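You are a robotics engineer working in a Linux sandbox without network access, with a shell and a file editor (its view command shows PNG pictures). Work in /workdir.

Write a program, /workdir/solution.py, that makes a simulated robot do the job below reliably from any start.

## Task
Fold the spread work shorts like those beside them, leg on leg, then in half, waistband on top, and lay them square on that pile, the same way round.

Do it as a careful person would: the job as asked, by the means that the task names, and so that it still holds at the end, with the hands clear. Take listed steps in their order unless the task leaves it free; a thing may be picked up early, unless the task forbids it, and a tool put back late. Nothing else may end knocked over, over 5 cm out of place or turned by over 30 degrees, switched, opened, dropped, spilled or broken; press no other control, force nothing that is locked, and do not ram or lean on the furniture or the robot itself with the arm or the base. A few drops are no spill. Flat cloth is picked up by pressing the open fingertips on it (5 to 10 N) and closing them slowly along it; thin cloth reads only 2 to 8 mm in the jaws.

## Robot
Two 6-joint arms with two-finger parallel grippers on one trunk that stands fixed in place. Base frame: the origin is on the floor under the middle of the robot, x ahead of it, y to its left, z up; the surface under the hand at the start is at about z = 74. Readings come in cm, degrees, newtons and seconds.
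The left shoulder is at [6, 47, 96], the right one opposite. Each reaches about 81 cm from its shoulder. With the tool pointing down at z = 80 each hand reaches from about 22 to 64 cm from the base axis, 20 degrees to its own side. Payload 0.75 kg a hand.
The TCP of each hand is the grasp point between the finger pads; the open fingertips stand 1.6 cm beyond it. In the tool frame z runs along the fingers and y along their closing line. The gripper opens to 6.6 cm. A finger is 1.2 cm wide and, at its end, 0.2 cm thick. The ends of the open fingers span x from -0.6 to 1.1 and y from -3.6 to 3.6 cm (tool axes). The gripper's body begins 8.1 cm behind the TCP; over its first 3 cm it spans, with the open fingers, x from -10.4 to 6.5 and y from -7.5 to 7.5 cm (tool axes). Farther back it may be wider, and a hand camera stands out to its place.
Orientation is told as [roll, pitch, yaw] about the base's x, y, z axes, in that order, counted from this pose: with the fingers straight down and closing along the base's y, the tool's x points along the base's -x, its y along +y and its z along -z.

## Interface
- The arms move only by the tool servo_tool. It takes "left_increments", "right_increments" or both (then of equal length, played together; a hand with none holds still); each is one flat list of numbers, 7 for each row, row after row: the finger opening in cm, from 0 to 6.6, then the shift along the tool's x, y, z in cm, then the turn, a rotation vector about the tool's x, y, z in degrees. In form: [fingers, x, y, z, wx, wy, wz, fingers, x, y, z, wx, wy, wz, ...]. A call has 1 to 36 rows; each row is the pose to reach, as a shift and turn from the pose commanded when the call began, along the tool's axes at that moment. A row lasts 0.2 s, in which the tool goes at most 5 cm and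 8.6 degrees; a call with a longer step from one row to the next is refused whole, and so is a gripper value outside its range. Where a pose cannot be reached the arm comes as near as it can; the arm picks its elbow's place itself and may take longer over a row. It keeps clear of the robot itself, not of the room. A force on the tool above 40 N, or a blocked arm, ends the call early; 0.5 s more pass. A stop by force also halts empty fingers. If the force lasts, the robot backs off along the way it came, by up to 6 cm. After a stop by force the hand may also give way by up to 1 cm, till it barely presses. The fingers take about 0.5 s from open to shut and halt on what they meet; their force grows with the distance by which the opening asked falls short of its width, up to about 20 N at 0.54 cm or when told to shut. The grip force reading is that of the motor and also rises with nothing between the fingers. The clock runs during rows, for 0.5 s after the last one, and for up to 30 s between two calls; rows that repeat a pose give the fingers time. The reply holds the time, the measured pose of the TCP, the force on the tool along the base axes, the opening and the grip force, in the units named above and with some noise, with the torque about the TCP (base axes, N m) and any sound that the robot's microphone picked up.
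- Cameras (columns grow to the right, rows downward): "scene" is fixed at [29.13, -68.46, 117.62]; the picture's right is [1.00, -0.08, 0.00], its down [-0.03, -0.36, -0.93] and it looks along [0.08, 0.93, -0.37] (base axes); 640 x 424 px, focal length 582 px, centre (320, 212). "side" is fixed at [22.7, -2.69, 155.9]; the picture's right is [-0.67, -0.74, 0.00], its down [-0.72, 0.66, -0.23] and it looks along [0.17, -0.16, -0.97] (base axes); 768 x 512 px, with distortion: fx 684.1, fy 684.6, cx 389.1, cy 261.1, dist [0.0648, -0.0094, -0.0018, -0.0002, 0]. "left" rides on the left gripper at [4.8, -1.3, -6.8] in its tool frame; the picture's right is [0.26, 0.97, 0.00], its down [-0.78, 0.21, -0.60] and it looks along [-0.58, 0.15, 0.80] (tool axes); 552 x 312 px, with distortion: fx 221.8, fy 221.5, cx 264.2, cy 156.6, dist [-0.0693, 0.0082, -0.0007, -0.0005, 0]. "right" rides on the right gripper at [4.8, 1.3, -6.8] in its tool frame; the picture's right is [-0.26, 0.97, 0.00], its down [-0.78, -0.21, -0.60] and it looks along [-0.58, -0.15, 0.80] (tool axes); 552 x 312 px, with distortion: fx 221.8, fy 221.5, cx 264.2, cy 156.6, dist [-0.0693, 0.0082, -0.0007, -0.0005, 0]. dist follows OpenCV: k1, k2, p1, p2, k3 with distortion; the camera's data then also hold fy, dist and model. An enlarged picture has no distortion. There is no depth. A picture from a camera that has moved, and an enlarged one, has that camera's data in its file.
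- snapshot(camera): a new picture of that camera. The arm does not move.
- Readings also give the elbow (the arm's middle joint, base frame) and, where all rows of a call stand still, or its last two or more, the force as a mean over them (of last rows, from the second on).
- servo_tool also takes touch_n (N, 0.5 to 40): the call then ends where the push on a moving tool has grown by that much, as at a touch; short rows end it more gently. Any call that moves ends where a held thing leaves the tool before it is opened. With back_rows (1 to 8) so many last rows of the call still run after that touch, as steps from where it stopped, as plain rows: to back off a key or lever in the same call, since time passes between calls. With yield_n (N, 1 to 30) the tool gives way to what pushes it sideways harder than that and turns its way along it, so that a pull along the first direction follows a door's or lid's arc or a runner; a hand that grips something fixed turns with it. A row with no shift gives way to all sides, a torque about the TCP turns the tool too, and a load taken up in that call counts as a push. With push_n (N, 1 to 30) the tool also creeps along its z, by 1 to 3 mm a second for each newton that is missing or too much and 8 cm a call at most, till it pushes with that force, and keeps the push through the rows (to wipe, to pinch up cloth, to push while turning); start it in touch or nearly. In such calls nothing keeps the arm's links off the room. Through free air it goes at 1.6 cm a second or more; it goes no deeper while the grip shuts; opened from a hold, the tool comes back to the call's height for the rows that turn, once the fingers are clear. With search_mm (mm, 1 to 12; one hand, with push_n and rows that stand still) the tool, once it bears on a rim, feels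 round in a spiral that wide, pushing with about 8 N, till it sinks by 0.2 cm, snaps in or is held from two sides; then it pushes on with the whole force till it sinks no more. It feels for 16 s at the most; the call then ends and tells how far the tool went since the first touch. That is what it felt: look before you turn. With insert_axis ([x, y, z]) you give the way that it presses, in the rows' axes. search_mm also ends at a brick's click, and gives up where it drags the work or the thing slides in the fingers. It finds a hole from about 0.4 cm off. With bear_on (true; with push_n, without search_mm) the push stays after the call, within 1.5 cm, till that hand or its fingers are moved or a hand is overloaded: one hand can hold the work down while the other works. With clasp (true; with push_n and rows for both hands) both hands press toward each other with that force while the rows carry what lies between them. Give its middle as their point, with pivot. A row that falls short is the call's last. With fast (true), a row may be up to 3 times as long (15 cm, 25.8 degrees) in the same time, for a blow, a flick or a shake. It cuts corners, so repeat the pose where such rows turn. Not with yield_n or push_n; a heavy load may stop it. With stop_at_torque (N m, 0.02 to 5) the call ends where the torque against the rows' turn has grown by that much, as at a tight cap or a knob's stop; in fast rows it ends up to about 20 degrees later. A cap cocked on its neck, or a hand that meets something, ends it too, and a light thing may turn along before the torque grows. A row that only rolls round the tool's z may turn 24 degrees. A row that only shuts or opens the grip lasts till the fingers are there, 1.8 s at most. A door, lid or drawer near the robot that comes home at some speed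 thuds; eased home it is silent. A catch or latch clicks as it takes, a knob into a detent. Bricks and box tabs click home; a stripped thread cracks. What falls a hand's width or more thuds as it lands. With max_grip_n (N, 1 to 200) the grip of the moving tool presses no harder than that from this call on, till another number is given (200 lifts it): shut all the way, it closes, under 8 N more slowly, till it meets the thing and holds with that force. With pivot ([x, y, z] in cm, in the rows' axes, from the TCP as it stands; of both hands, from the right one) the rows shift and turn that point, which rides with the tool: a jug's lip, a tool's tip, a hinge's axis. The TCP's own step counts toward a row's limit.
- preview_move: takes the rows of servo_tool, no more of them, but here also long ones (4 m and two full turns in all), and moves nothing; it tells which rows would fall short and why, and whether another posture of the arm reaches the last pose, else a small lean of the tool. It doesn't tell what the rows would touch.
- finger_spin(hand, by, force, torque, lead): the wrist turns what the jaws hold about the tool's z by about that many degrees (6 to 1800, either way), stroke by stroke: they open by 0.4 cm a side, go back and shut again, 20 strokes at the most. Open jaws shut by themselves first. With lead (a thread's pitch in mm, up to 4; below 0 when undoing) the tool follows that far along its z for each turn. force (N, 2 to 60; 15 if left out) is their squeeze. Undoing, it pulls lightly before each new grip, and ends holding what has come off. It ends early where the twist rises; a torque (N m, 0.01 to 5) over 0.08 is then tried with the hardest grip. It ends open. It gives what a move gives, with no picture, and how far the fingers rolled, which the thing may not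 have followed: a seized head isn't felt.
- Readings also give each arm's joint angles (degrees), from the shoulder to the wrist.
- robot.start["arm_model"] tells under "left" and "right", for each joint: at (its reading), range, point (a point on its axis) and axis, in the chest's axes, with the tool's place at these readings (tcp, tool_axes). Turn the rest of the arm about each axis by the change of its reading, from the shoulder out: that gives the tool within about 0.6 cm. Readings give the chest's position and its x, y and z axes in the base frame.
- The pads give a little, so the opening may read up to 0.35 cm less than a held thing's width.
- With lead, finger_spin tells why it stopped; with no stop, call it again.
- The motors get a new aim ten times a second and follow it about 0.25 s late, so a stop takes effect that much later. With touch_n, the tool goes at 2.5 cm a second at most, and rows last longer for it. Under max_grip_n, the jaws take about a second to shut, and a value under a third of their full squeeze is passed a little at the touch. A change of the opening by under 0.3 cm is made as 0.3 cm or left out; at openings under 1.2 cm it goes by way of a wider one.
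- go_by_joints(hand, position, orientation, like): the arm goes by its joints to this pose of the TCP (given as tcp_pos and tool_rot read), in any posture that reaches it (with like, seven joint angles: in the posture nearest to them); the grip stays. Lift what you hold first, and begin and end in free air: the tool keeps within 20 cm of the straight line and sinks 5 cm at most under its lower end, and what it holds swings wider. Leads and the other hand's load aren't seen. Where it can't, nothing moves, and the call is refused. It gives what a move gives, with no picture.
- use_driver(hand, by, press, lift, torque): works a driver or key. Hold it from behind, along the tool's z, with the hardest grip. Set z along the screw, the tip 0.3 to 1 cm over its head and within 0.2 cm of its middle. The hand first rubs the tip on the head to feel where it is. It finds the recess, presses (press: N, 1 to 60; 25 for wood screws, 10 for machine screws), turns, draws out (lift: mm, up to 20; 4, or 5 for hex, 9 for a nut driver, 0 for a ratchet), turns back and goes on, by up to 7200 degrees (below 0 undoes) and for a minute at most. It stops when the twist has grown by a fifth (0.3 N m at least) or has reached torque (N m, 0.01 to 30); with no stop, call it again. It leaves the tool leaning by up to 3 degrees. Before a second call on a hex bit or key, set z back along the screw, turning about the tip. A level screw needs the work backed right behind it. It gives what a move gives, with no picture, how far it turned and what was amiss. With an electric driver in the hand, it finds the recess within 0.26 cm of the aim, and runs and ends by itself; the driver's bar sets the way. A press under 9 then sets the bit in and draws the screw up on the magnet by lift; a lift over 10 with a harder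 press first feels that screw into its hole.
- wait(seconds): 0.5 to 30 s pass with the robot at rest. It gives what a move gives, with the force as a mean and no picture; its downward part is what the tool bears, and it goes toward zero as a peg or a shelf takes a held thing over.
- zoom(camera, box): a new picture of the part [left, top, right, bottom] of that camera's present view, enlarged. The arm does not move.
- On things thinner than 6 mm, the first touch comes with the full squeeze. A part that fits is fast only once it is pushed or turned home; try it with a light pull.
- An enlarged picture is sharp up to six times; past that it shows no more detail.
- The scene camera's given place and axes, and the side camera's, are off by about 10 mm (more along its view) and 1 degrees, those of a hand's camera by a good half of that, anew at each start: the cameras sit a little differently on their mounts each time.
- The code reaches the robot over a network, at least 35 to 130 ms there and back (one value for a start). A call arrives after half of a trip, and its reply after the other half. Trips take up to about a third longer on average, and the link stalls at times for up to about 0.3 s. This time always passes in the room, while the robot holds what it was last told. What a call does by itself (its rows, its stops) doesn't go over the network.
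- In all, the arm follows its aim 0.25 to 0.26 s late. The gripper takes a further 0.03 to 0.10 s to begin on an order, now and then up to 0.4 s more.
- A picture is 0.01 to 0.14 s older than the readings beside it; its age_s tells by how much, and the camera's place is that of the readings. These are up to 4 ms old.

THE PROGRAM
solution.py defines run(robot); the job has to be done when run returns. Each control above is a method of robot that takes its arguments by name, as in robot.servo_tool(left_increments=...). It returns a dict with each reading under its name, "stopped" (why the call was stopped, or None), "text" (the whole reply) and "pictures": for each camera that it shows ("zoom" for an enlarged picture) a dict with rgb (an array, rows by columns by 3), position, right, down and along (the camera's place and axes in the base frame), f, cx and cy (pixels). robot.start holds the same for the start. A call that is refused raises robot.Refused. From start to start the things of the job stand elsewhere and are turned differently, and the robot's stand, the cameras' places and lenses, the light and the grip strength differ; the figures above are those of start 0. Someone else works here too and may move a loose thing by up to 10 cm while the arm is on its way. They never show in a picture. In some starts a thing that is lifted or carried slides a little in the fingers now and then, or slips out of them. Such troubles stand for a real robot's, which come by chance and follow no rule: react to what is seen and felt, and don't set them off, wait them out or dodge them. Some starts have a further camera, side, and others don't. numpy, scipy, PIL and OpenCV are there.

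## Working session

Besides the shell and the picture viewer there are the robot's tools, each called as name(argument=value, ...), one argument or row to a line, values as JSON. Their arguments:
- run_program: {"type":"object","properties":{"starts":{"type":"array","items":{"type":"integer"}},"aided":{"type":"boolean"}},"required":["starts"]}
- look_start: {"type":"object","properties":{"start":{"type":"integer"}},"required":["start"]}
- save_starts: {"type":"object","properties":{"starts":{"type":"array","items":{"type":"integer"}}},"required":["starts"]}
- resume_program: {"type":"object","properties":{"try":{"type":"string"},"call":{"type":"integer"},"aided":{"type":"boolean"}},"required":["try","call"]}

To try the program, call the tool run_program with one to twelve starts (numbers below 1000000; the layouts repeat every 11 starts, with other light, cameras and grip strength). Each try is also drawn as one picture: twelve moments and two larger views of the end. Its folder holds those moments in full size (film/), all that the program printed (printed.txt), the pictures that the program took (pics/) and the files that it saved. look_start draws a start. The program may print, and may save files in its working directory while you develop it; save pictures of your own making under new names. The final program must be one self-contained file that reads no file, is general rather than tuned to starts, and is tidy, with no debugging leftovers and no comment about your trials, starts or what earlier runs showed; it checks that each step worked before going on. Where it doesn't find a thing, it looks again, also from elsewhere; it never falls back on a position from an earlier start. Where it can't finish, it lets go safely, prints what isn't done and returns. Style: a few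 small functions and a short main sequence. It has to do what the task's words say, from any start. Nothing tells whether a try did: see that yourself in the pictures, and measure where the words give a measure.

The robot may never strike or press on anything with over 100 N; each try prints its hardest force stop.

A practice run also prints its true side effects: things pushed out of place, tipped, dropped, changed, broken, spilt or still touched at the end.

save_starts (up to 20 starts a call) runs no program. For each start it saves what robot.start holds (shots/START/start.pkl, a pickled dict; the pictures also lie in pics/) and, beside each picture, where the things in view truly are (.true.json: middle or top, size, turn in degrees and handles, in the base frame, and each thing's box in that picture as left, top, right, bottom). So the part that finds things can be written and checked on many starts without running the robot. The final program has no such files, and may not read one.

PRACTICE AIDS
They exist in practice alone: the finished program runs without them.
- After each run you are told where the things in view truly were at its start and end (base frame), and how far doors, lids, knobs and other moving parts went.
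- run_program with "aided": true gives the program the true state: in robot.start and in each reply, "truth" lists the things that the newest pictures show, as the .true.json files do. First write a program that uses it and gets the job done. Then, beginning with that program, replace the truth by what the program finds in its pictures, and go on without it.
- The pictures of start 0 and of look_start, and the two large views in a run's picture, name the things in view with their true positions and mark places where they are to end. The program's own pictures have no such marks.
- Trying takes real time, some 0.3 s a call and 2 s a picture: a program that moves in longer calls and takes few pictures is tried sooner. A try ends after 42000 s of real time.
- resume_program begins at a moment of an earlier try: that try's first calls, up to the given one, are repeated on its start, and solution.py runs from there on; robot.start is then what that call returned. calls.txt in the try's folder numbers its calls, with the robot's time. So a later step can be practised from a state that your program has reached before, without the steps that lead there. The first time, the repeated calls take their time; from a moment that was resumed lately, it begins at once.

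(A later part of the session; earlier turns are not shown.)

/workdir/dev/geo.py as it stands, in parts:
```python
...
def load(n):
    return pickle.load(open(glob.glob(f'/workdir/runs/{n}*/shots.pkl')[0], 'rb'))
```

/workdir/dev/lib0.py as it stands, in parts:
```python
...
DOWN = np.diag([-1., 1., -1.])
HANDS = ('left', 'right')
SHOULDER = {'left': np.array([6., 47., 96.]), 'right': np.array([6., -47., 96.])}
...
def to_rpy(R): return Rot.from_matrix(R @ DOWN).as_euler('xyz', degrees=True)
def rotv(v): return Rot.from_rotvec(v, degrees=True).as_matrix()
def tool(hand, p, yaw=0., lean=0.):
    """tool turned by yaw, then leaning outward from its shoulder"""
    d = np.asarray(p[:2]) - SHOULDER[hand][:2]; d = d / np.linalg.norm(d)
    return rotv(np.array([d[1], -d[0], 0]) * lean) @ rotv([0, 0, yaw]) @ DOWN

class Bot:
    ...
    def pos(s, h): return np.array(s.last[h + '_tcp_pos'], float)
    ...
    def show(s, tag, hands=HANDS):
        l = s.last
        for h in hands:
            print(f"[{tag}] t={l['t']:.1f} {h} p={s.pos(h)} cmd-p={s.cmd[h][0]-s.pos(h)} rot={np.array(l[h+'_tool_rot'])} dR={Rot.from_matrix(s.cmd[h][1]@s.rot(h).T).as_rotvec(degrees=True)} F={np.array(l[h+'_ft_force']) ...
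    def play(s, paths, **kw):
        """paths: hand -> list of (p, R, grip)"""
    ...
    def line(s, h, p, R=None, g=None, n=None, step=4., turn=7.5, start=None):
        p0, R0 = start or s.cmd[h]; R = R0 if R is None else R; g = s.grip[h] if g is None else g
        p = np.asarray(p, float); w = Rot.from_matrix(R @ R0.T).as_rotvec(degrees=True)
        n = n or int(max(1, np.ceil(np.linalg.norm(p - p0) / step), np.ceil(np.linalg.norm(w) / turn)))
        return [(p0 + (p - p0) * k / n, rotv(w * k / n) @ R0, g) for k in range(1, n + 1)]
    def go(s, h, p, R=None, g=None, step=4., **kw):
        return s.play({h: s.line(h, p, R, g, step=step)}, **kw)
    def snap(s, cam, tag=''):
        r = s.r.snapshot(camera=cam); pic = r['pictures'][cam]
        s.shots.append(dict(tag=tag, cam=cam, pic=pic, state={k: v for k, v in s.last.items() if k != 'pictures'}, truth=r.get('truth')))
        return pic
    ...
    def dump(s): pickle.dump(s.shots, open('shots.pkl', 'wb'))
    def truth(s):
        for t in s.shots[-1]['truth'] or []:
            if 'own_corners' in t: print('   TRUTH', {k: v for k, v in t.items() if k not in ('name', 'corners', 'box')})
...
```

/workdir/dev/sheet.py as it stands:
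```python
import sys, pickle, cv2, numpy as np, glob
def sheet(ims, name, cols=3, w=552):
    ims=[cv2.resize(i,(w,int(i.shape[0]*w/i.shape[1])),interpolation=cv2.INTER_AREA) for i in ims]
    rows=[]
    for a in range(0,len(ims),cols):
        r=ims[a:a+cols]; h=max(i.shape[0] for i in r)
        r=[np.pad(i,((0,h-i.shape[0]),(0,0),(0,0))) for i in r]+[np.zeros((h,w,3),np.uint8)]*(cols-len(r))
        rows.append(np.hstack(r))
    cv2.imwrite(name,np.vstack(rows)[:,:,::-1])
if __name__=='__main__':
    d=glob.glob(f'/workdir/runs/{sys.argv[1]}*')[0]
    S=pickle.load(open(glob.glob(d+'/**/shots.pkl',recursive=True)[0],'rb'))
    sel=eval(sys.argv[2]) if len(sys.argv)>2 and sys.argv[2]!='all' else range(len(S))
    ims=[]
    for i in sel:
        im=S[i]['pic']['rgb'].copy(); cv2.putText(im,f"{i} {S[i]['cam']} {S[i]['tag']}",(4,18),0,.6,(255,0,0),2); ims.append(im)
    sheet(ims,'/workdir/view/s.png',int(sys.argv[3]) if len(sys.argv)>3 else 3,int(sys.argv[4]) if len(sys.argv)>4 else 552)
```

View /workdir/view/s.png

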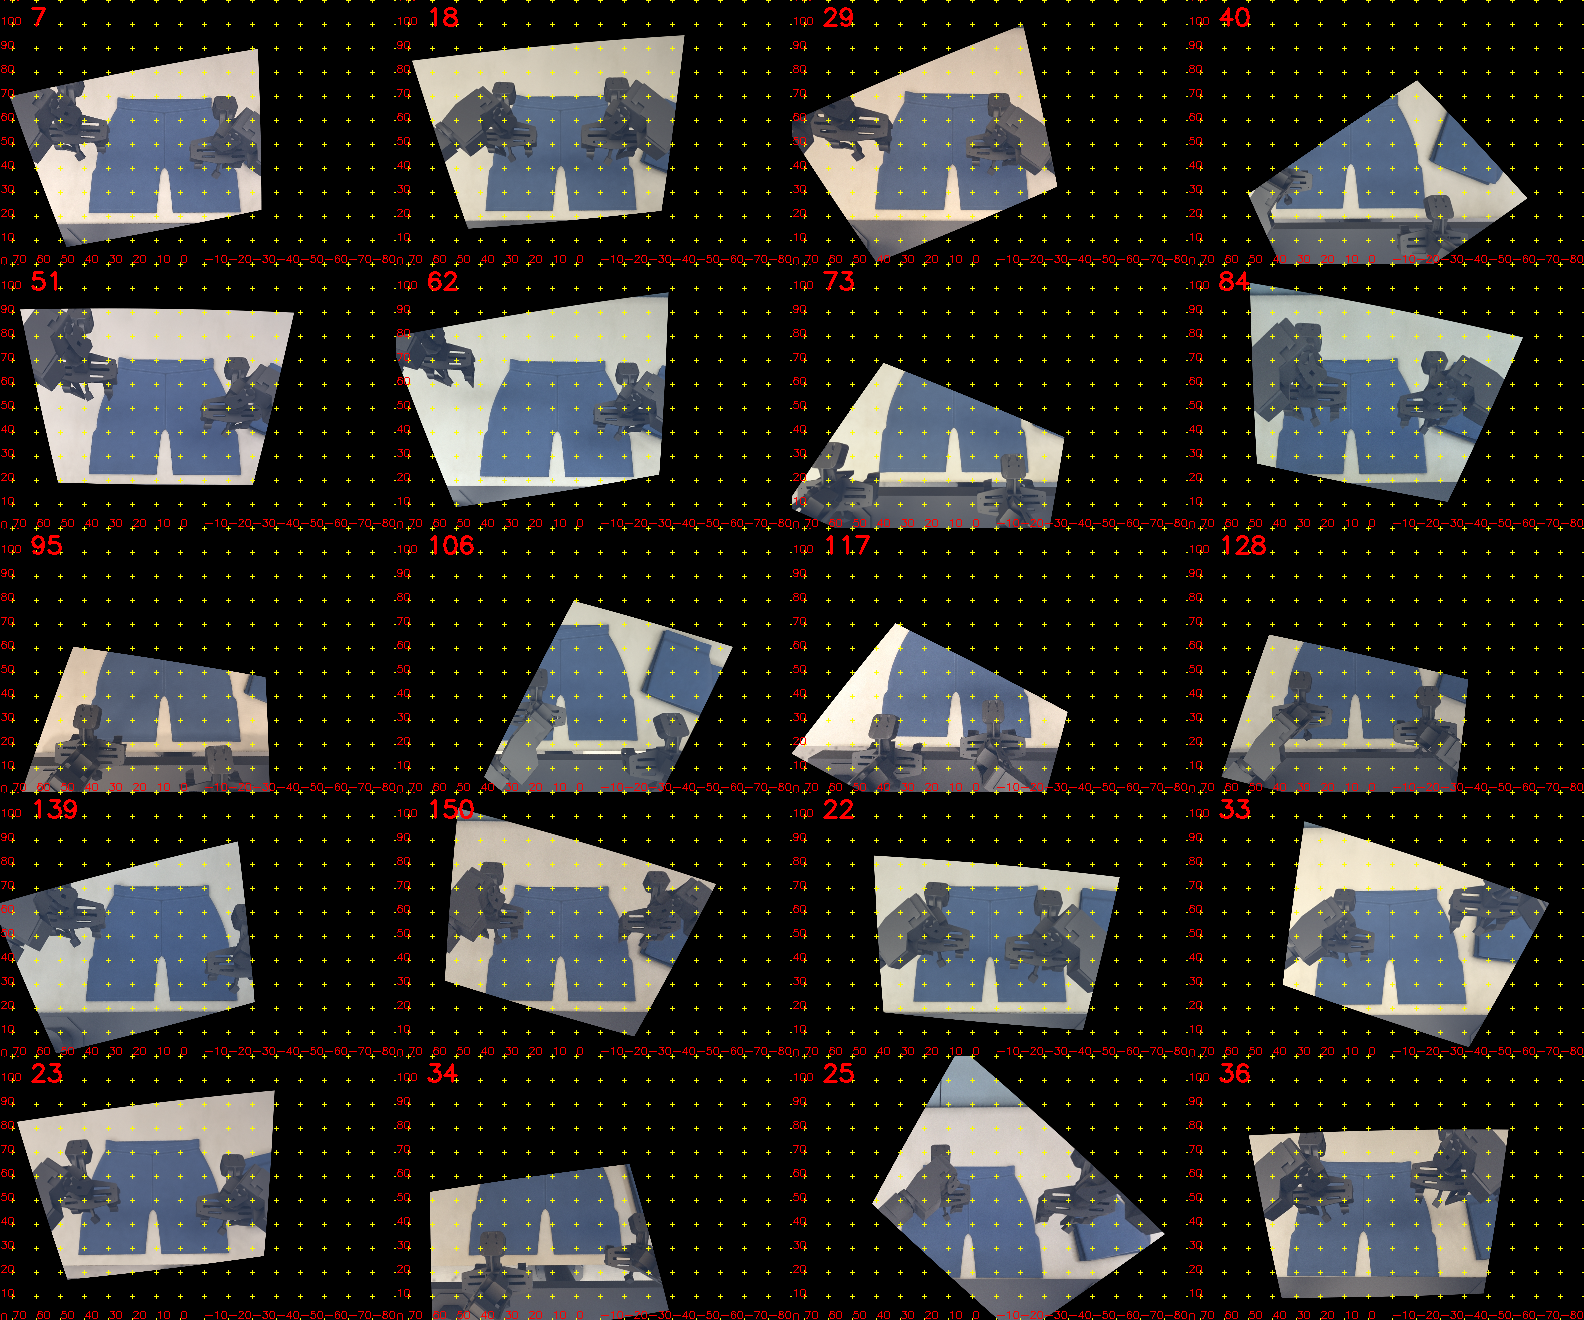

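```bash
cd /workdir; cat > dev/build.py <<'E'
import sys, pickle, glob, os
ids={}
for d in glob.glob('/workdir/shots/*'):
    s=pickle.load(open(d+'/start.pkl','rb')); ids[int(os.path.basename(d))]=[round(float(v),1) for v in s['pictures']['side']['position']]
src=''.join(open('/workdir/dev/'+f).read()+'\n' for f in sys.argv[1:])
src+=f'''
IDS={ids}
def start_id(robot):
    p=robot.snapshot(camera='side')['pictures']['side']['position']
    return min(IDS,key=lambda k: np.linalg.norm(np.array(IDS[k])-p))
'''
open('/workdir/solution.py','w').write(src); compile(src,'s','exec')
E
cat > dev/lib1.py <<'E'
def need_lean(h, p, reach=59.0):
    d = np.linalg.norm(np.asarray(p[:2]) - SHOULDER[h][:2])
    for lean in range(0, 90):
        a = np.radians(lean)
        if np.hypot(d - 20 * np.sin(a), p[2] + 20 * np.cos(a) - 96) <= reach: return lean
    return 90
def auto(h, p, yaw, extra=0): return tool(h, p, yaw, max(need_lean(h, p), extra))
def radial(h, p):
    d = np.asarray(p[:2]) - SHOULDER[h][:2]; return np.degrees(np.arctan2(d[1], d[0]))
def frame(O, th):
    a = np.radians(th); A = np.array([np.cos(a), np.sin(a)]); N = np.array([-A[1], A[0]])
    return lambda u, v: np.asarray(O) + u * A + v * N
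def tipz(lean): return 74.0 + 1.6 * np.cos(np.radians(lean)) + .2
def shorts(b):
    t = [t for t in b.shots[-1]['truth'] if 'own_corners' in t][0]
    return np.array(t['own_corners'] + [t['neck']])
def look(b, tag, cams=('side',)):
    for c in cams: b.snap(c, tag)
    print(tag, end=''); b.truth()
def descend(b, T, g0, above=5):
    b.play({h: b.line(h, [*xy, 74 + 1.6 + above], R, g0) for h, (xy, R) in T.items()})
    b.play({h: b.line(h, [*xy, 74.9 + 1.6 * -R[2, 2]], R, g0, step=1.5) for h, (xy, R) in T.items()}); b.show('near', T)
def pinch(b, T, g0=6.6, push=7, n=8, keep=None):
    descend(b, T, g0); paths = {}
    for h in T:
        p, R = b.cmd[h]; k = np.zeros(3) if not keep or h not in keep else np.array([*keep[h], 0])
        paths[h] = [(p, R, g0)] * 4 + [(p + k * (g0 - g) / 2, R, g) for g in np.linspace(g0, 0, n)] + [(p + k * g0 / 2, R, 0)] * 2
    b.play(paths, push_n=push); b.show('pinched', T)
    for h in T: p, R = b.cmd[h]; b.cmd[h] = (np.array([*p[:2], b.pos(h)[2] - .3]), R)
E
cat > dev/e3.py <<'E'
def run(robot):
    b = Bot(robot); sid = start_id(robot); t0 = time.time(); print('start', sid)
    look(b, 'start'); b.shots.pop(); C = [t for t in robot.start['truth'] if 'own_corners' in t][0]['own_corners']
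    O0 = (np.array(C[0][:2]) + C[1][:2]) / 2
    press = sid in (18, 62); over = sid in (51, 62)
    L, Rr = ((6, 23), (37, -17)) if press else ((3.5, 28.5), (38, -20))
    F0 = frame(O0, 0); c0 = F0(23, 0); c1 = np.array([50., 12.])
    lyaw = 90 if sid != 29 else 0
    pr = F0(*Rr); ryaw = radial('right', pr)
    T = {'left': (F0(*L), tool('left', F0(*L), lyaw, 0)), 'right': (pr, auto('right', [*pr, 76], ryaw))}
    if press:
        descend(b, T, 6.6)
        b.play({h: b.line(h, b.cmd[h][0] - [0, 0, 1.2], n=3) for h in T}); b.show('pressed')
    else: pinch(b, T, 5., keep={'left': (0, -1)} if sid == 29 else None)
    look(b, 'held', ('side', 'left'))
    paths = {'left': [], 'right': []}; z = {h: b.cmd[h][0][2] for h in HANDS}; n = 36
    lean0 = need_lean('right', [*pr, 76])
    for k in range(1, n + 1):
        s = k / n; th = -95 * s; c = c0 + (c1 - c0) * s
        F = frame([0, 0], th)
        if not over: c[0] = max(c[0], 20 - F(-23, -31.7)[0])
        for h, uv in (('left', L), ('right', Rr)):
            xy = c + F(uv[0] - 23, uv[1]); p = np.array([*xy, z[h] + (0 if press else min(2., k * .5))])
            if h == 'left': R = auto(h, p, lyaw + th)
            else: R = tool(h, p, ryaw + th, max(need_lean(h, p), lean0 * (1 - s)))
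            if press: p[2] -= 1.6 * (1 + R[2, 2]) - (1.6 * (1 + T[h][1][2, 2]))
            paths[h].append((p, R, b.grip[h]))
    b.play({h: v[:18] for h, v in paths.items()}); b.show('half'); look(b, 'half')
    b.play({h: v[18:] for h, v in paths.items()}); b.show('turned'); look(b, 'turned')
    rel = HANDS if press else ['right']
    b.play({h: b.line(h, b.cmd[h][0], g=5, n=3) for h in rel})
    b.play({h: b.line(h, b.cmd[h][0] + [-3, 0, 8]) for h in rel}); look(b, 'released')
    C = shorts(b)[:, :2]; a = C[4] - (C[0] + C[1]) / 2; th = np.degrees(np.arctan2(a[1], a[0])); F = frame(C[4] - 48 * a / np.linalg.norm(a), th); print('theta', th)
    w = C[3] + F(-3, -2.5) - F(0, 0); hh = C[0] + F(3, -3) - F(0, 0)
    T = {'right': (w, auto('right', [*w, 76], radial('right', w)))}
    if press: T['left'] = (hh, auto('left', [*hh, 76], radial('left', hh)))
    pinch(b, T, 5.); look(b, 'held2', ('side', 'right'))
    goal = {'left': C[1] + F(3, 3) - F(0, 0), 'right': C[2] + F(-3, 2.5) - F(0, 0)}
    paths = {'left': [], 'right': []}; n = 30
    for h in HANDS:
        p0, R0 = b.cmd[h]; d = goal[h] - p0[:2]; rad = np.linalg.norm(d) / 2
        lean0 = np.degrees(np.arccos(-R0[2, 2])); yaw0 = to_rpy(tool(h, p0, 0, -lean0) @ DOWN @ R0)[2]
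        for k in range(1, n + 1):
            s = (1 - np.cos(np.pi * k / n)) / 2
            p = np.array([*(p0[:2] + d * s), p0[2] + (79.5 - p0[2]) * s + .65 * rad * np.sin(np.pi * k / n)])
            lean = max(need_lean(h, p), lean0 + ((10 if h == 'left' else 25) - lean0) * k / n)
            paths[h].append((p, tool(h, p, yaw0, lean), 0))
    b.play({h: v[:18] for h, v in paths.items()}); b.show('up'); look(b, 'up', ('side', 'scene'))
    b.play({h: v[18:] for h, v in paths.items()}); b.show('over'); look(b, 'over')
    b.play({h: b.line(h, b.cmd[h][0], g=5, n=3) for h in HANDS})
    b.play({h: b.line(h, b.cmd[h][0] + [0, 0, 8]) for h in HANDS})
    b.play({'left': b.line('left', [30, 55, 100], DOWN), 'right': b.line('right', [30, -35, 100], DOWN)}); look(b, 'end', ('side', 'scene'))
    b.dump(); print(time.time() - t0)
E
python3 dev/build.py lib0.py lib1.py e3.py
```

```text
(no output)
```

run_program(
  starts=[7,18,29,51,62],
  aided=true,
)

```text
start 7: the program crashed; ended at 26 s after 20 calls; force stops 0; side effects: work shorts is still touched; picture: runs/007_start7/film.png
truly, at the start (base frame, cm): blue work shorts middle [46.3, 7.0, 74.3], its own corners (two of the hem, then the upper outer ends) [[22.5, 38.7, 74.7], [22.5, -24.7, 74.6], [70.5, -12.8, 74.7], [70.4, 26.5, 75.1]], the middle of its top edge [70.5, 7.0, 74.2], 100% lying open
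truly, at the end (base frame, cm): blue work shorts middle [54.3, 12.5, 74.7], its own corners (two of the hem, then the upper outer ends) [[80.3, 39.3, 75.4], [17.4, 11.8, 74.4], [46.1, -15.4, 74.3], [76.7, 9.2, 75.0]], the middle of its top edge [62.0, -3.4, 74.2], 73% lying open
.0 stop=None
[half] t=13.8 right p=[ 54.8  -15.06  75.8 ] cmd-p=[-0.5  -0.01  1.63] rot=[  5.3  -4.6 -15.2] dR=[ 0.55 -0.82 -0.55] F=[15.5  8.4 -1.5] gap=0.33 gf=30.9 stop=None
half   TRUTH {'centre': [54.2, 9.6, 74.7], 'top_z': 78.2, 'own_corners': [[65.7, 45.4, 74.7], [19.8, -6.5, 74.5], [63.0, -18.6, 74.1], [75.7, 18.6, 75.0]], 'lies_open': 0.78, 'neck': [70.1, 0.1, 74.2]}
[turned] t=16.6 left p=[78.44 36.67 76.55] cmd-p=[ 1.65 -7.73  0.95] rot=[-22.9 -43.   23.6] dR=[  8.18 -19.19 -13.23] F=[ 6.1 -2.4  2.3] gap=0.57 gf=21.6 stop=None
[turned] t=16.6 right p=[40.96 -8.39 75.88] cmd-p=[-12.19   7.19   1.55] rot=[  2.    0.  -44.1] dR=[ -1.19   1.62 -18.94] F=[10.2  9.3 -4.5] gap=0.33 gf=31.1 stop=None
turned   TRUTH {'centre': [54.1, 12.3, 74.7], 'top_z': 77.7, 'own_corners': [[80.3, 39.3, 75.4], [17.4, 11.7, 74.4], [45.6, -15.4, 74.2], [76.5, 9.1, 75.1]], 'lies_open': 0.73, 'neck': [61.7, -3.5, 74.2]}
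released   TRUTH {'centre': [54.3, 12.5, 74.7], 'top_z': 77.7, 'own_corners': [[80.2, 39.3, 75.4], [17.4, 11.8, 74.4], [46.1, -15.4, 74.3], [76.7, 9.2, 75.0]], 'lies_open': 0.73, 'neck': [62.0, -3.4, 74.2]}
theta -65.4889803502742
[near] t=24.7 right p=[56.89  6.2  77.59] cmd-p=[16.29  4.69 -2.69] rot=[ 35.3 -47.4 -12.1] dR=[ -2.48 -42.69  16.73] F=[ 6.   7.4 -4.5] gap=5.01 gf=0.2 stop=None
[pinched] t=25.9 right p=[57.04  6.51 77.89] cmd-p=[16.14  4.38 -2.99] rot=[ 35.8 -47.4 -12.2] dR=[ -2.7  -42.67  16.35] F=[ -8.2 -12.3   6.4] gap=5.01 gf=0.1 stop=None
held2   TRUTH {'centre': [54.3, 12.5, 74.7], 'top_z': 77.7, 'own_corners': [[80.3, 39.3, 75.4], [17.4, 11.8, 74.4], [46.1, -15.4, 74.3], [76.7, 9.2, 75.0]], 'lies_open': 0.73, 'neck': [62.0, -3.4, 74.2]}
Traceback (most recent call last):
  File "solution.py", line 152, in run
    b.play({h: v[:18] for h, v in paths.items()}); b.show('up'); look(b, 'up', ('side', 'scene'))
    ~~~~~~^^^^^^^^^^^^^^^^^^^^^^^^^^^^^^^^^^^^^^^
  File "solution.py", line 39, in play
    s.last = s.r.servo_tool(**args, **kw)
             ~~~~~~~~~~~~~~^^^^^^^^^^^^^^
Refused: row 11 steps farther than a row can; nothing moved

start 18: the program crashed; ended at 22 s after 20 calls; force stops 0; side effects: work shorts is still touched; picture: runs/007_start18/film.png
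truly, at the start (base frame, cm): blue work shorts middle [46.3, 7.0, 74.3], its own corners (two of the hem, then the upper outer ends) [[22.5, 38.7, 74.7], [22.5, -24.7, 74.6], [70.4, -12.9, 74.7], [70.4, 26.4, 75.1]], the middle of its top edge [70.5, 7.0, 74.2], 100% lying open
truly, at the end (base frame, cm): blue work shorts middle [55.4, 9.3, 74.4], its own corners (two of the hem, then the upper outer ends) [[82.8, 39.5, 74.6], [17.9, 8.7, 74.4], [40.0, -15.6, 74.5], [78.4, -7.2, 75.0]], the middle of its top edge [59.4, -11.4, 74.2], 89% lying open
86.5, 10.9, 75.0]], 'lies_open': 0.94, 'neck': [75.2, -5.0, 74.2]}
[turned] t=13.4 left p=[75.72 32.83 76.67] cmd-p=[-1.33 -5.9  -1.73] rot=[-16.6 -34.6  16.5] dR=[  6.49  -2.7  -13.87] F=[ 9.1 -0.4 12.8] gap=6.58 gf=0.0 stop=None
[turned] t=13.4 right p=[41.18 -5.41 75.83] cmd-p=[-9.34  4.94 -0.53] rot=[  3.1   0.  -47.3] dR=[ -1.83   2.51 -13.03] F=[9.5 5.2 7. ] gap=6.55 gf=0.0 stop=None
turned   TRUTH {'centre': [55.4, 9.4, 74.5], 'top_z': 78.9, 'own_corners': [[84.7, 38.6, 74.6], [17.9, 8.7, 74.4], [40.4, -15.8, 74.5], [78.6, -7.1, 75.0]], 'lies_open': 0.9, 'neck': [59.5, -11.3, 74.2]}
released   TRUTH {'centre': [55.2, 9.3, 74.5], 'top_z': 79.5, 'own_corners': [[82.8, 39.5, 74.6], [17.9, 8.7, 74.4], [40.0, -15.6, 74.5], [78.4, -7.2, 75.0]], 'lies_open': 0.89, 'neck': [59.4, -11.4, 74.2]}
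theta -75.69823678001077
[near] t=20.6 right p=[65.52 -1.43 79.14] cmd-p=[ 9.72 -3.48 -4.24] rot=[ 37.1 -58.3 -15.7] dR=[ -5.92 -31.18   9.64] F=[2.1 1.7 2.1] gap=5.04 gf=0.1 stop=None
[near] t=20.6 left p=[78.88 42.51 75.85] cmd-p=[ 1.75 -6.66 -0.15] rot=[-10.5 -54.7  13.8] dR=[  5.91  -5.02 -13.42] F=[-9.5  4.6 13.2] gap=4.99 gf=0.3 stop=None
[pinched] t=21.4 right p=[65.51 -1.44 79.11] cmd-p=[ 9.73 -3.47 -4.21] rot=[ 37.  -58.3 -15.6] dR=[ -5.87 -31.19   9.64] F=[1.9 1.5 2. ] gap=5.04 gf=0.0 stop=None
[pinched] t=21.4 left p=[78.93 42.48 75.85] cmd-p=[ 1.7  -6.63 -0.15] rot=[-10.7 -54.9  13.9] dR=[  6.    -4.81 -13.34] F=[-14.9   5.8  14.3] gap=4.99 gf=0.7 stop=None
held2   TRUTH {'centre': [55.4, 9.3, 74.4], 'top_z': 76.8, 'own_corners': [[82.8, 39.5, 74.6], [17.9, 8.7, 74.4], [40.0, -15.6, 74.5], [78.4, -7.2, 75.0]], 'lies_open': 0.89, 'neck': [59.4, -11.4, 74.2]}
Traceback (most recent call last):
  File "solution.py", line 152, in run
    b.play({h: v[:18] for h, v in paths.items()}); b.show('up'); look(b, 'up', ('side', 'scene'))
    ~~~~~~^^^^^^^^^^^^^^^^^^^^^^^^^^^^^^^^^^^^^^^
  File "solution.py", line 39, in play
    s.last = s.r.servo_tool(**args, **kw)
             ~~~~~~~~~~~~~~^^^^^^^^^^^^^^
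Refused: row 6 steps farther than a row can; nothing moved

start 29: the program crashed; ended at 23 s after 20 calls; force stops 0; side effects: work shorts is still touched; picture: runs/007_start29/film.png
truly, at the start (base frame, cm): blue work shorts middle [46.3, 7.0, 74.3], its own corners (two of the hem, then the upper outer ends) [[22.5, 38.7, 74.7], [22.5, -24.7, 74.6], [70.5, -12.8, 74.7], [70.4, 26.5, 75.1]], the middle of its top edge [70.5, 7.0, 74.2], 100% lying open
truly, at the end (base frame, cm): blue work shorts middle [55.2, 9.0, 74.4], its own corners (two of the hem, then the upper outer ends) [[80.1, 39.7, 74.4], [18.1, 9.2, 74.4], [40.5, -16.0, 74.6], [78.3, -8.1, 74.9]], the middle of its top edge [59.4, -12.2, 74.2], 90% lying open; folded blue shorts middle [49.0, -44.2, 74.8], turned -112.0 degrees
p=0.22 gf=33.2 stop=None
[half] t=11.2 right p=[ 54.71 -15.03  75.86] cmd-p=[-0.41 -0.04  1.55] rot=[  5.2  -4.6 -15.4] dR=[ 0.65 -0.84 -0.35] F=[15.1  9.4 -2.1] gap=0.32 gf=32.6 stop=None
half   TRUTH {'centre': [56.6, 8.4, 74.4], 'top_z': 77.4, 'own_corners': [[63.8, 45.3, 74.4], [19.7, -5.6, 74.5], [60.7, -21.2, 74.3], [85.9, 9.2, 75.0]], 'lies_open': 0.93, 'neck': [73.8, -6.1, 74.2]}
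[turned] t=14.2 left p=[78.75 36.33 76.73] cmd-p=[ 1.34 -7.39  0.76] rot=[ 47.6 -16.4 -83.8] dR=[  7.91 -17.08 -12.44] F=[ 2.3 -1.6  3.5] gap=0.22 gf=32.9 stop=None
[turned] t=14.2 right p=[39.39 -7.71 75.94] cmd-p=[-10.62   6.51   1.47] rot=[  1.6   0.  -47.1] dR=[ -0.92   1.32 -15.94] F=[10.2 10.  -3.4] gap=0.32 gf=32.9 stop=None
turned   TRUTH {'centre': [55.0, 8.8, 74.4], 'top_z': 77.8, 'own_corners': [[79.9, 39.6, 74.3], [18.1, 9.1, 74.4], [39.9, -15.9, 74.3], [78.3, -8.0, 75.0]], 'lies_open': 0.9, 'neck': [59.3, -12.2, 74.2]}
released   TRUTH {'centre': [55.2, 9.0, 74.4], 'top_z': 77.7, 'own_corners': [[80.0, 39.6, 74.3], [18.1, 9.2, 74.4], [40.5, -16.0, 74.6], [78.3, -8.1, 74.9]], 'lies_open': 0.9, 'neck': [59.4, -12.2, 74.2]}
theta -74.20979272150629
[near] t=21.7 right p=[64.98 -1.67 77.82] cmd-p=[10.1  -4.22 -2.92] rot=[ 38.  -56.8 -16.1] dR=[ -6.72 -32.55   8.61] F=[0.9 0.8 1.7] gap=5.02 gf=0.0 stop=None
[pinched] t=22.5 right p=[64.97 -1.69 77.74] cmd-p=[10.11 -4.2  -2.84] rot=[ 37.6 -57.  -15.7] dR=[ -6.46 -32.39   8.61] F=[2.7 0.3 1.8] gap=5.02 gf=0.1 stop=None
held2   TRUTH {'centre': [55.2, 9.0, 74.4], 'top_z': 77.7, 'own_corners': [[80.1, 39.7, 74.4], [18.1, 9.2, 74.4], [40.5, -16.0, 74.6], [78.3, -8.1, 74.9]], 'lies_open': 0.9, 'neck': [59.4, -12.2, 74.2]}
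Traceback (most recent call last):
  File "solution.py", line 152, in run
    b.play({h: v[:18] for h, v in paths.items()}); b.show('up'); look(b, 'up', ('side', 'scene'))
    ~~~~~~^^^^^^^^^^^^^^^^^^^^^^^^^^^^^^^^^^^^^^^
  File "solution.py", line 39, in play
    s.last = s.r.servo_tool(**args, **kw)
             ~~~~~~~~~~~~~~^^^^^^^^^^^^^^
Refused: row 6 steps farther than a row can; nothing moved

start 51: the program crashed; ended at 14 s after 10 calls; force stops 0; side effects: work shorts is still touched; picture: runs/007_start51/film.png
truly, at the start (base frame, cm): blue work shorts middle [46.3, 7.0, 74.3], its own corners (two of the hem, then the upper outer ends) [[22.5, 38.7, 74.7], [22.5, -24.7, 74.6], [70.4, -12.9, 74.7], [70.4, 26.4, 75.1]], the middle of its top edge [70.5, 7.0, 74.2], 100% lying open; folded blue shorts middle [49.7, -45.9, 76.4], turned -109.0 degrees; folded blue shorts middle [49.0, -44.3, 74.8], turned -112.0 degrees
truly, at the end (base frame, cm): blue work shorts middle [47.3, 7.1, 74.4], its own corners (two of the hem, then the upper outer ends) [[55.1, 46.1, 75.0], [17.5, -15.6, 74.4], [49.3, -21.5, 74.3], [75.5, 7.9, 75.0]], the middle of its top edge [62.9, -7.0, 74.2], 88% lying open; folded blue shorts middle [49.0, -44.3, 74.8], turned -112.0 degrees; folded blue shorts middle [49.7, -45.9, 76.4], turned -109.0 degrees
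start 51
start   TRUTH {'centre': [46.3, 7.0, 74.3], 'top_z': 75.8, 'own_corners': [[22.5, 38.7, 74.7], [22.5, -24.7, 74.6], [70.4, -12.9, 74.7], [70.4, 26.4, 75.1]], 'lies_open': 1.0, 'neck': [70.5, 7.0, 74.2]}
[near] t=4.4 left p=[25.96 35.64 76.68] cmd-p=[ 0.04 -0.14 -0.18] rot=[ 0.1 -0.1 89.6] dR=[-0.1 -0.1  0.4] F=[ 0.  -0.3  3.1] gap=5.01 gf=0.1 stop=None
[near] t=4.4 right p=[ 60.08 -13.16  75.83] cmd-p=[0.42 0.16 0.61] rot=[  0.  -14.3  32.1] dR=[ 0.9  -1.44 -0.14] F=[-17.  -10.2   3.3] gap=5.01 gf=0.1 stop=None
[pinched] t=8.8 left p=[26.22 35.51 75.79] cmd-p=[-0.22 -0.01  0.71] rot=[-0.5  0.2 89.8] dR=[0.2 0.5 0.2] F=[-0.7  0.6  9.3] gap=0.81 gf=26.4 stop=None
[pinched] t=8.8 right p=[ 60.8  -12.09  75.72] cmd-p=[-0.3  -0.91  0.72] rot=[  0.3 -16.2  32.3] dR=[-0.35  0.02 -0.43] F=[ 1.6  2.7 10.3] gap=0.33 gf=28.6 stop=None
held   TRUTH {'centre': [46.2, 6.8, 74.3], 'top_z': 75.8, 'own_corners': [[24.1, 38.0, 74.9], [24.2, -25.4, 74.2], [70.0, -12.6, 74.5], [69.0, 26.5, 75.0]], 'lies_open': 0.98, 'neck': [69.6, 7.1, 74.2]}
[half] t=13.3 left p=[54.77 42.71 76.77] cmd-p=[0.82 0.42 0.72] rot=[ 1.1  1.1 42. ] dR=[-0.07 -1.55  0.51] F=[-9.3 -1.   2.9] gap=0.75 gf=24.1 stop=None
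[half] t=13.3 right p=[ 43.43 -15.11  76.11] cmd-p=[-0.29  0.04  1.31] rot=[  5.3  -3.6 -15.5] dR=[ 1.08 -1.17 -0.2 ] F=[ 9.3  7.3 -6.2] gap=0.31 gf=28.9 stop=None
half   TRUTH {'centre': [47.3, 7.1, 74.4], 'top_z': 77.8, 'own_corners': [[55.0, 46.1, 75.0], [17.5, -15.6, 74.4], [49.3, -21.5, 74.3], [75.5, 7.9, 75.0]], 'lies_open': 0.88, 'neck': [62.9, -7.0, 74.2]}
Traceback (most recent call last):
  File "solution.py", line 133, in run
    b.play({h: v[18:] for h, v in paths.items()}); b.show('turned'); look(b, 'turned')
    ~~~~~~^^^^^^^^^^^^^^^^^^^^^^^^^^^^^^^^^^^^^^^
  File "solution.py", line 39, in play
    s.last = s.r.servo_tool(**args, **kw)
             ~~~~~~~~~~~~~~^^^^^^^^^^^^^^
Refused: row 18 steps farther than a row can; nothing moved

start 62: the program ran to its end; ended at 36 s after 29 calls; force stops 0; side effects: none; picture: runs/007_start62/film.png
truly, at the start (base frame, cm): blue work shorts middle [46.3, 7.0, 74.3], its own corners (two of the hem, then the upper outer ends) [[22.5, 38.7, 74.7], [22.5, -24.7, 74.6], [70.4, -12.9, 74.7], [70.4, 26.4, 75.1]], the middle of its top edge [70.5, 7.0, 74.2], 100% lying open; folded blue shorts middle [49.7, -45.9, 76.4], turned -109.0 degrees; folded blue shorts middle [49.0, -44.3, 74.8], turned -112.0 degrees
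truly, at the end (base frame, cm): blue work shorts middle [49.4, 11.3, 74.3], its own corners (two of the hem, then the upper outer ends) [[83.0, 33.4, 74.2], [15.0, 28.3, 72.4], [28.7, -10.6, 74.5], [68.2, -11.7, 74.9]], the middle of its top edge [48.6, -11.2, 74.2], 95% lying open; folded blue shorts middle [49.7, -45.9, 76.4], turned -109.0 degrees; folded blue shorts middle [49.0, -44.3, 74.8], turned -112.0 degrees
own_corners': [[84.3, 32.4, 74.4], [15.0, 28.3, 72.4], [29.0, -11.1, 74.5], [68.2, -11.6, 75.0]], 'lies_open': 0.96, 'neck': [48.7, -11.3, 74.2]}
released   TRUTH {'centre': [49.4, 11.3, 74.3], 'top_z': 78.2, 'own_corners': [[83.0, 33.4, 74.3], [15.0, 28.3, 72.4], [28.7, -10.6, 74.5], [68.1, -11.7, 75.0]], 'lies_open': 0.96, 'neck': [48.6, -11.2, 74.2]}
theta -90.54500881260758
[near] t=21.8 right p=[65.  -8.7 76.7] cmd-p=[ 0.63  0.02 -0.52] rot=[  0.2 -35.2  32.8] dR=[ 0.84 -1.6  -0.19] F=[-13.5  -9.8   3.8] gap=5.02 gf=0.1 stop=None
[near] t=21.8 left p=[79.   31.05 77.81] cmd-p=[ 0.97 -0.62 -2.21] rot=[ -0.8 -60.4 -11. ] dR=[-0.37 -3.6  -0.92] F=[-2.4  1.3  3.4] gap=5.0 gf=0.0 stop=None
[pinched] t=22.8 right p=[65.27 -8.5  76.24] cmd-p=[ 0.36 -0.18 -0.06] rot=[  0.2 -35.4  32.8] dR=[ 0.73 -1.43 -0.19] F=[-18.2 -12.    4. ] gap=5.02 gf=0.0 stop=None
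[pinched] t=22.8 left p=[78.99 31.06 77.76] cmd-p=[ 0.98 -0.63 -2.16] rot=[ -0.8 -60.4 -11. ] dR=[-0.37 -3.6  -0.92] F=[-3.6  1.5  3.8] gap=5.0 gf=0.1 stop=None
held2   TRUTH {'centre': [49.4, 11.3, 74.3], 'top_z': 78.2, 'own_corners': [[83.0, 33.4, 74.3], [15.0, 28.3, 72.4], [28.7, -10.6, 74.5], [68.1, -11.7, 74.8]], 'lies_open': 0.95, 'neck': [48.6, -11.2, 74.2]}
[up] t=27.2 left p=[ 40.12  27.06 100.15] cmd-p=[-0.73 -0.01 -2.12] rot=[-10.6 -26.9  -8.6] dR=[-0.72 -2.87 -1.25] F=[ 7.1 -4.7  1.1] gap=0.0 gf=21.3 stop=None
[up] t=27.2 right p=[43.45 -7.91 88.78] cmd-p=[-0.34 -0.08  0.13] rot=[  6.9 -26.9  31.4] dR=[ 1.64 -1.31 -0.28] F=[ 9.5  7.6 -2.1] gap=0.0 gf=19.4 stop=None
up   TRUTH {'centre': [49.4, 11.3, 74.3], 'top_z': 78.2, 'own_corners': [[83.0, 33.4, 74.2], [15.0, 28.3, 72.4], [28.7, -10.6, 74.5], [68.2, -11.7, 74.9]], 'lies_open': 0.95, 'neck': [48.6, -11.2, 74.2]}
[over] t=30.5 left p=[18.16 24.93 85.33] cmd-p=[-0.19  0.34 -5.83] rot=[ -9.2  -6.1 -10.6] dR=[ 1.53 -0.82 -1.41] F=[ 1.6 -0.3  4.7] gap=0.0 gf=21.2 stop=None
[over] t=30.5 right p=[31.57 -7.6  80.88] cmd-p=[-0.34 -0.02 -1.38] rot=[ 10.5 -22.1  30.7] dR=[ 0.65 -0.19  0.01] F=[2.  1.  3.9] gap=0.0 gf=19.8 stop=None
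over   TRUTH {'centre': [49.4, 11.3, 74.3], 'top_z': 78.2, 'own_corners': [[83.0, 33.4, 74.2], [15.0, 28.3, 72.4], [28.7, -10.6, 74.5], [68.2, -11.7, 74.9]], 'lies_open': 0.95, 'neck': [48.6, -11.2, 74.2]}
end   TRUTH {'centre': [49.4, 11.3, 74.3], 'top_z': 78.2, 'own_corners': [[83.0, 33.4, 74.2], [15.0, 28.3, 72.4], [28.7, -10.6, 74.5], [68.2, -11.7, 74.9]], 'lies_open': 0.95, 'neck': [48.6, -11.2, 74.2]}
757.2040414810181
```

```bash
cd /workdir; ls runs
```

```text
002_start14
003_start10
004_start10
005_start7
007_start18
007_start29
007_start51
007_start62
007_start7
```

```bash
cd /workdir; cat > dev/pics.py <<'E'
import sys,glob,cv2,json,numpy as np
sys.path.insert(0,'/workdir/dev')
from sheet import sheet
# pics.py cam cols w run:sel run:sel ...
cam,cols,w=sys.argv[1],int(sys.argv[2]),int(sys.argv[3]); ims=[]
for a in sys.argv[4:]:
    r,_,sel=a.partition(':'); d=glob.glob(f'/workdir/runs/{r}')[0]
    F=[f for f in sorted(glob.glob(d+'/pics/*.png')) if any(c in f.split('/')[-1] for c in cam.split(','))]
    F=[F[i] for i in eval(sel) if -len(F)<=i<len(F)] if sel else F
    for f in F:
        im=cv2.imread(f)[:,:,::-1].copy(); cv2.putText(im,d.split('/')[-1]+' '+f.split('/')[-1][:-4],(4,24),0,im.shape[1]/800,(255,0,0),2); ims.append(im)
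sheet(ims,'/workdir/view/s.png',cols,w)
E
python3 dev/pics.py side 4 400 007_start7:3,4,5,6 007_start18:3,4,5,6 007_start29:3,4,5,6 007_start62:3,4,5,6 007_start51:3,4
```

```text
(no output)
```

View /workdir/view/s.png

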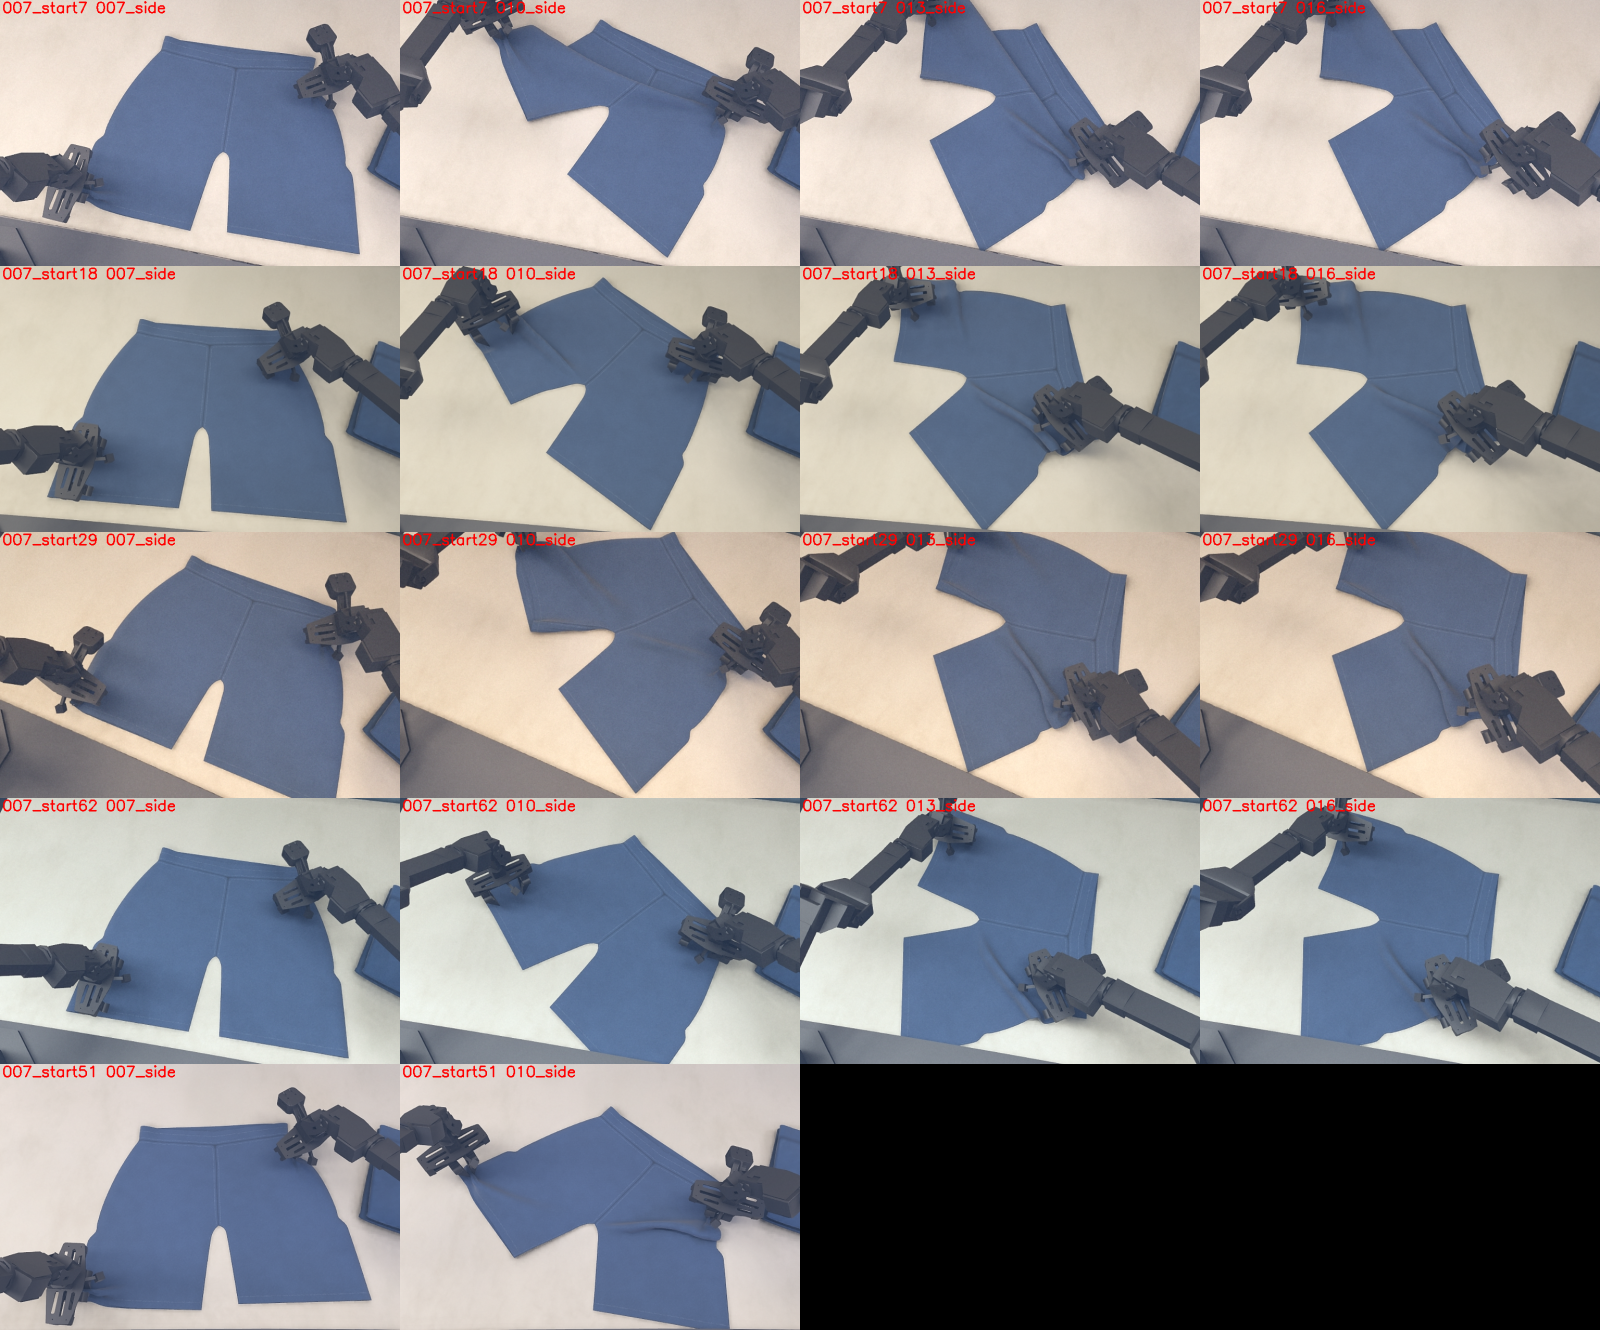

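```bash
cd /workdir; cat > dev/e4.py <<'E'
def preview(b, h, p, R):
    p0, R0 = b.cmd[h]
    r = b.r.preview_move(**{h + '_increments': [6.6, *map(float, R0.T @ (np.array(p) - p0)), *map(float, Rot.from_matrix(R0.T @ R).as_rotvec(degrees=True))]})
    return r
def run(robot):
    b = Bot(robot); f = open('log.txt', 'w')
    b.go('left', [35, 35, 90], DOWN)
    r = preview(b, 'left', [30, 30, 80], DOWN); print({k: v for k, v in r.items()}, file=f)
    for d, lean in ((58,0),(59,0),(60,0),(61,0),(72,45),(73,45),(74,45),(75,45),(76,60),(77,60),(78,60)):
        p = [6 + d, 47, 76]; print('reach', d, lean, preview(b, 'left', p, tool('left', p, 0, lean))['text'].replace('\n', ' | ')[:300], file=f)
    for y in (33, 15):
      for yaw in (0, 90, -90):
        for lean in (0, 20, -15):
          for z in (76, 79):
            ok = None
            for x in (18, 19.5, 21, 22.5, 24, 26, 28):
                t = preview(b, 'left', [x, y, z], rotv([0, -lean, 0]) @ rotv([0, 0, yaw]) @ DOWN)['text']
                if 'short' not in t or 'no row' in t.lower(): ok = x; break
                last = t
            print('deck', y, yaw, lean, z, ok, last.replace('\n', ' | ')[:110], file=f)
    f.close()
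E
python3 dev/build.py lib0.py lib1.py e4.py
```

```text
(no output)
```

run_program(
  starts=[7],
)

```text
start 7: the program ran to its end; ended at 12 s after 187 calls; force stops 0; side effects: none; picture: runs/008_start7/film.png
truly, at the start (base frame, cm): blue work shorts middle [46.3, 7.0, 74.3], its own corners (two of the hem, then the upper outer ends) [[22.5, 38.7, 74.7], [22.5, -24.7, 74.6], [70.5, -12.8, 74.7], [70.4, 26.5, 75.1]], the middle of its top edge [70.5, 7.0, 74.2], 100% lying open
truly, at the end (base frame, cm): blue work shorts middle [46.3, 7.0, 74.3], its own corners (two of the hem, then the upper outer ends) [[22.5, 38.7, 74.7], [22.5, -24.7, 74.6], [70.5, -12.8, 74.7], [70.4, 26.5, 75.1]], the middle of its top edge [70.5, 7.0, 74.2], 100% lying open
```

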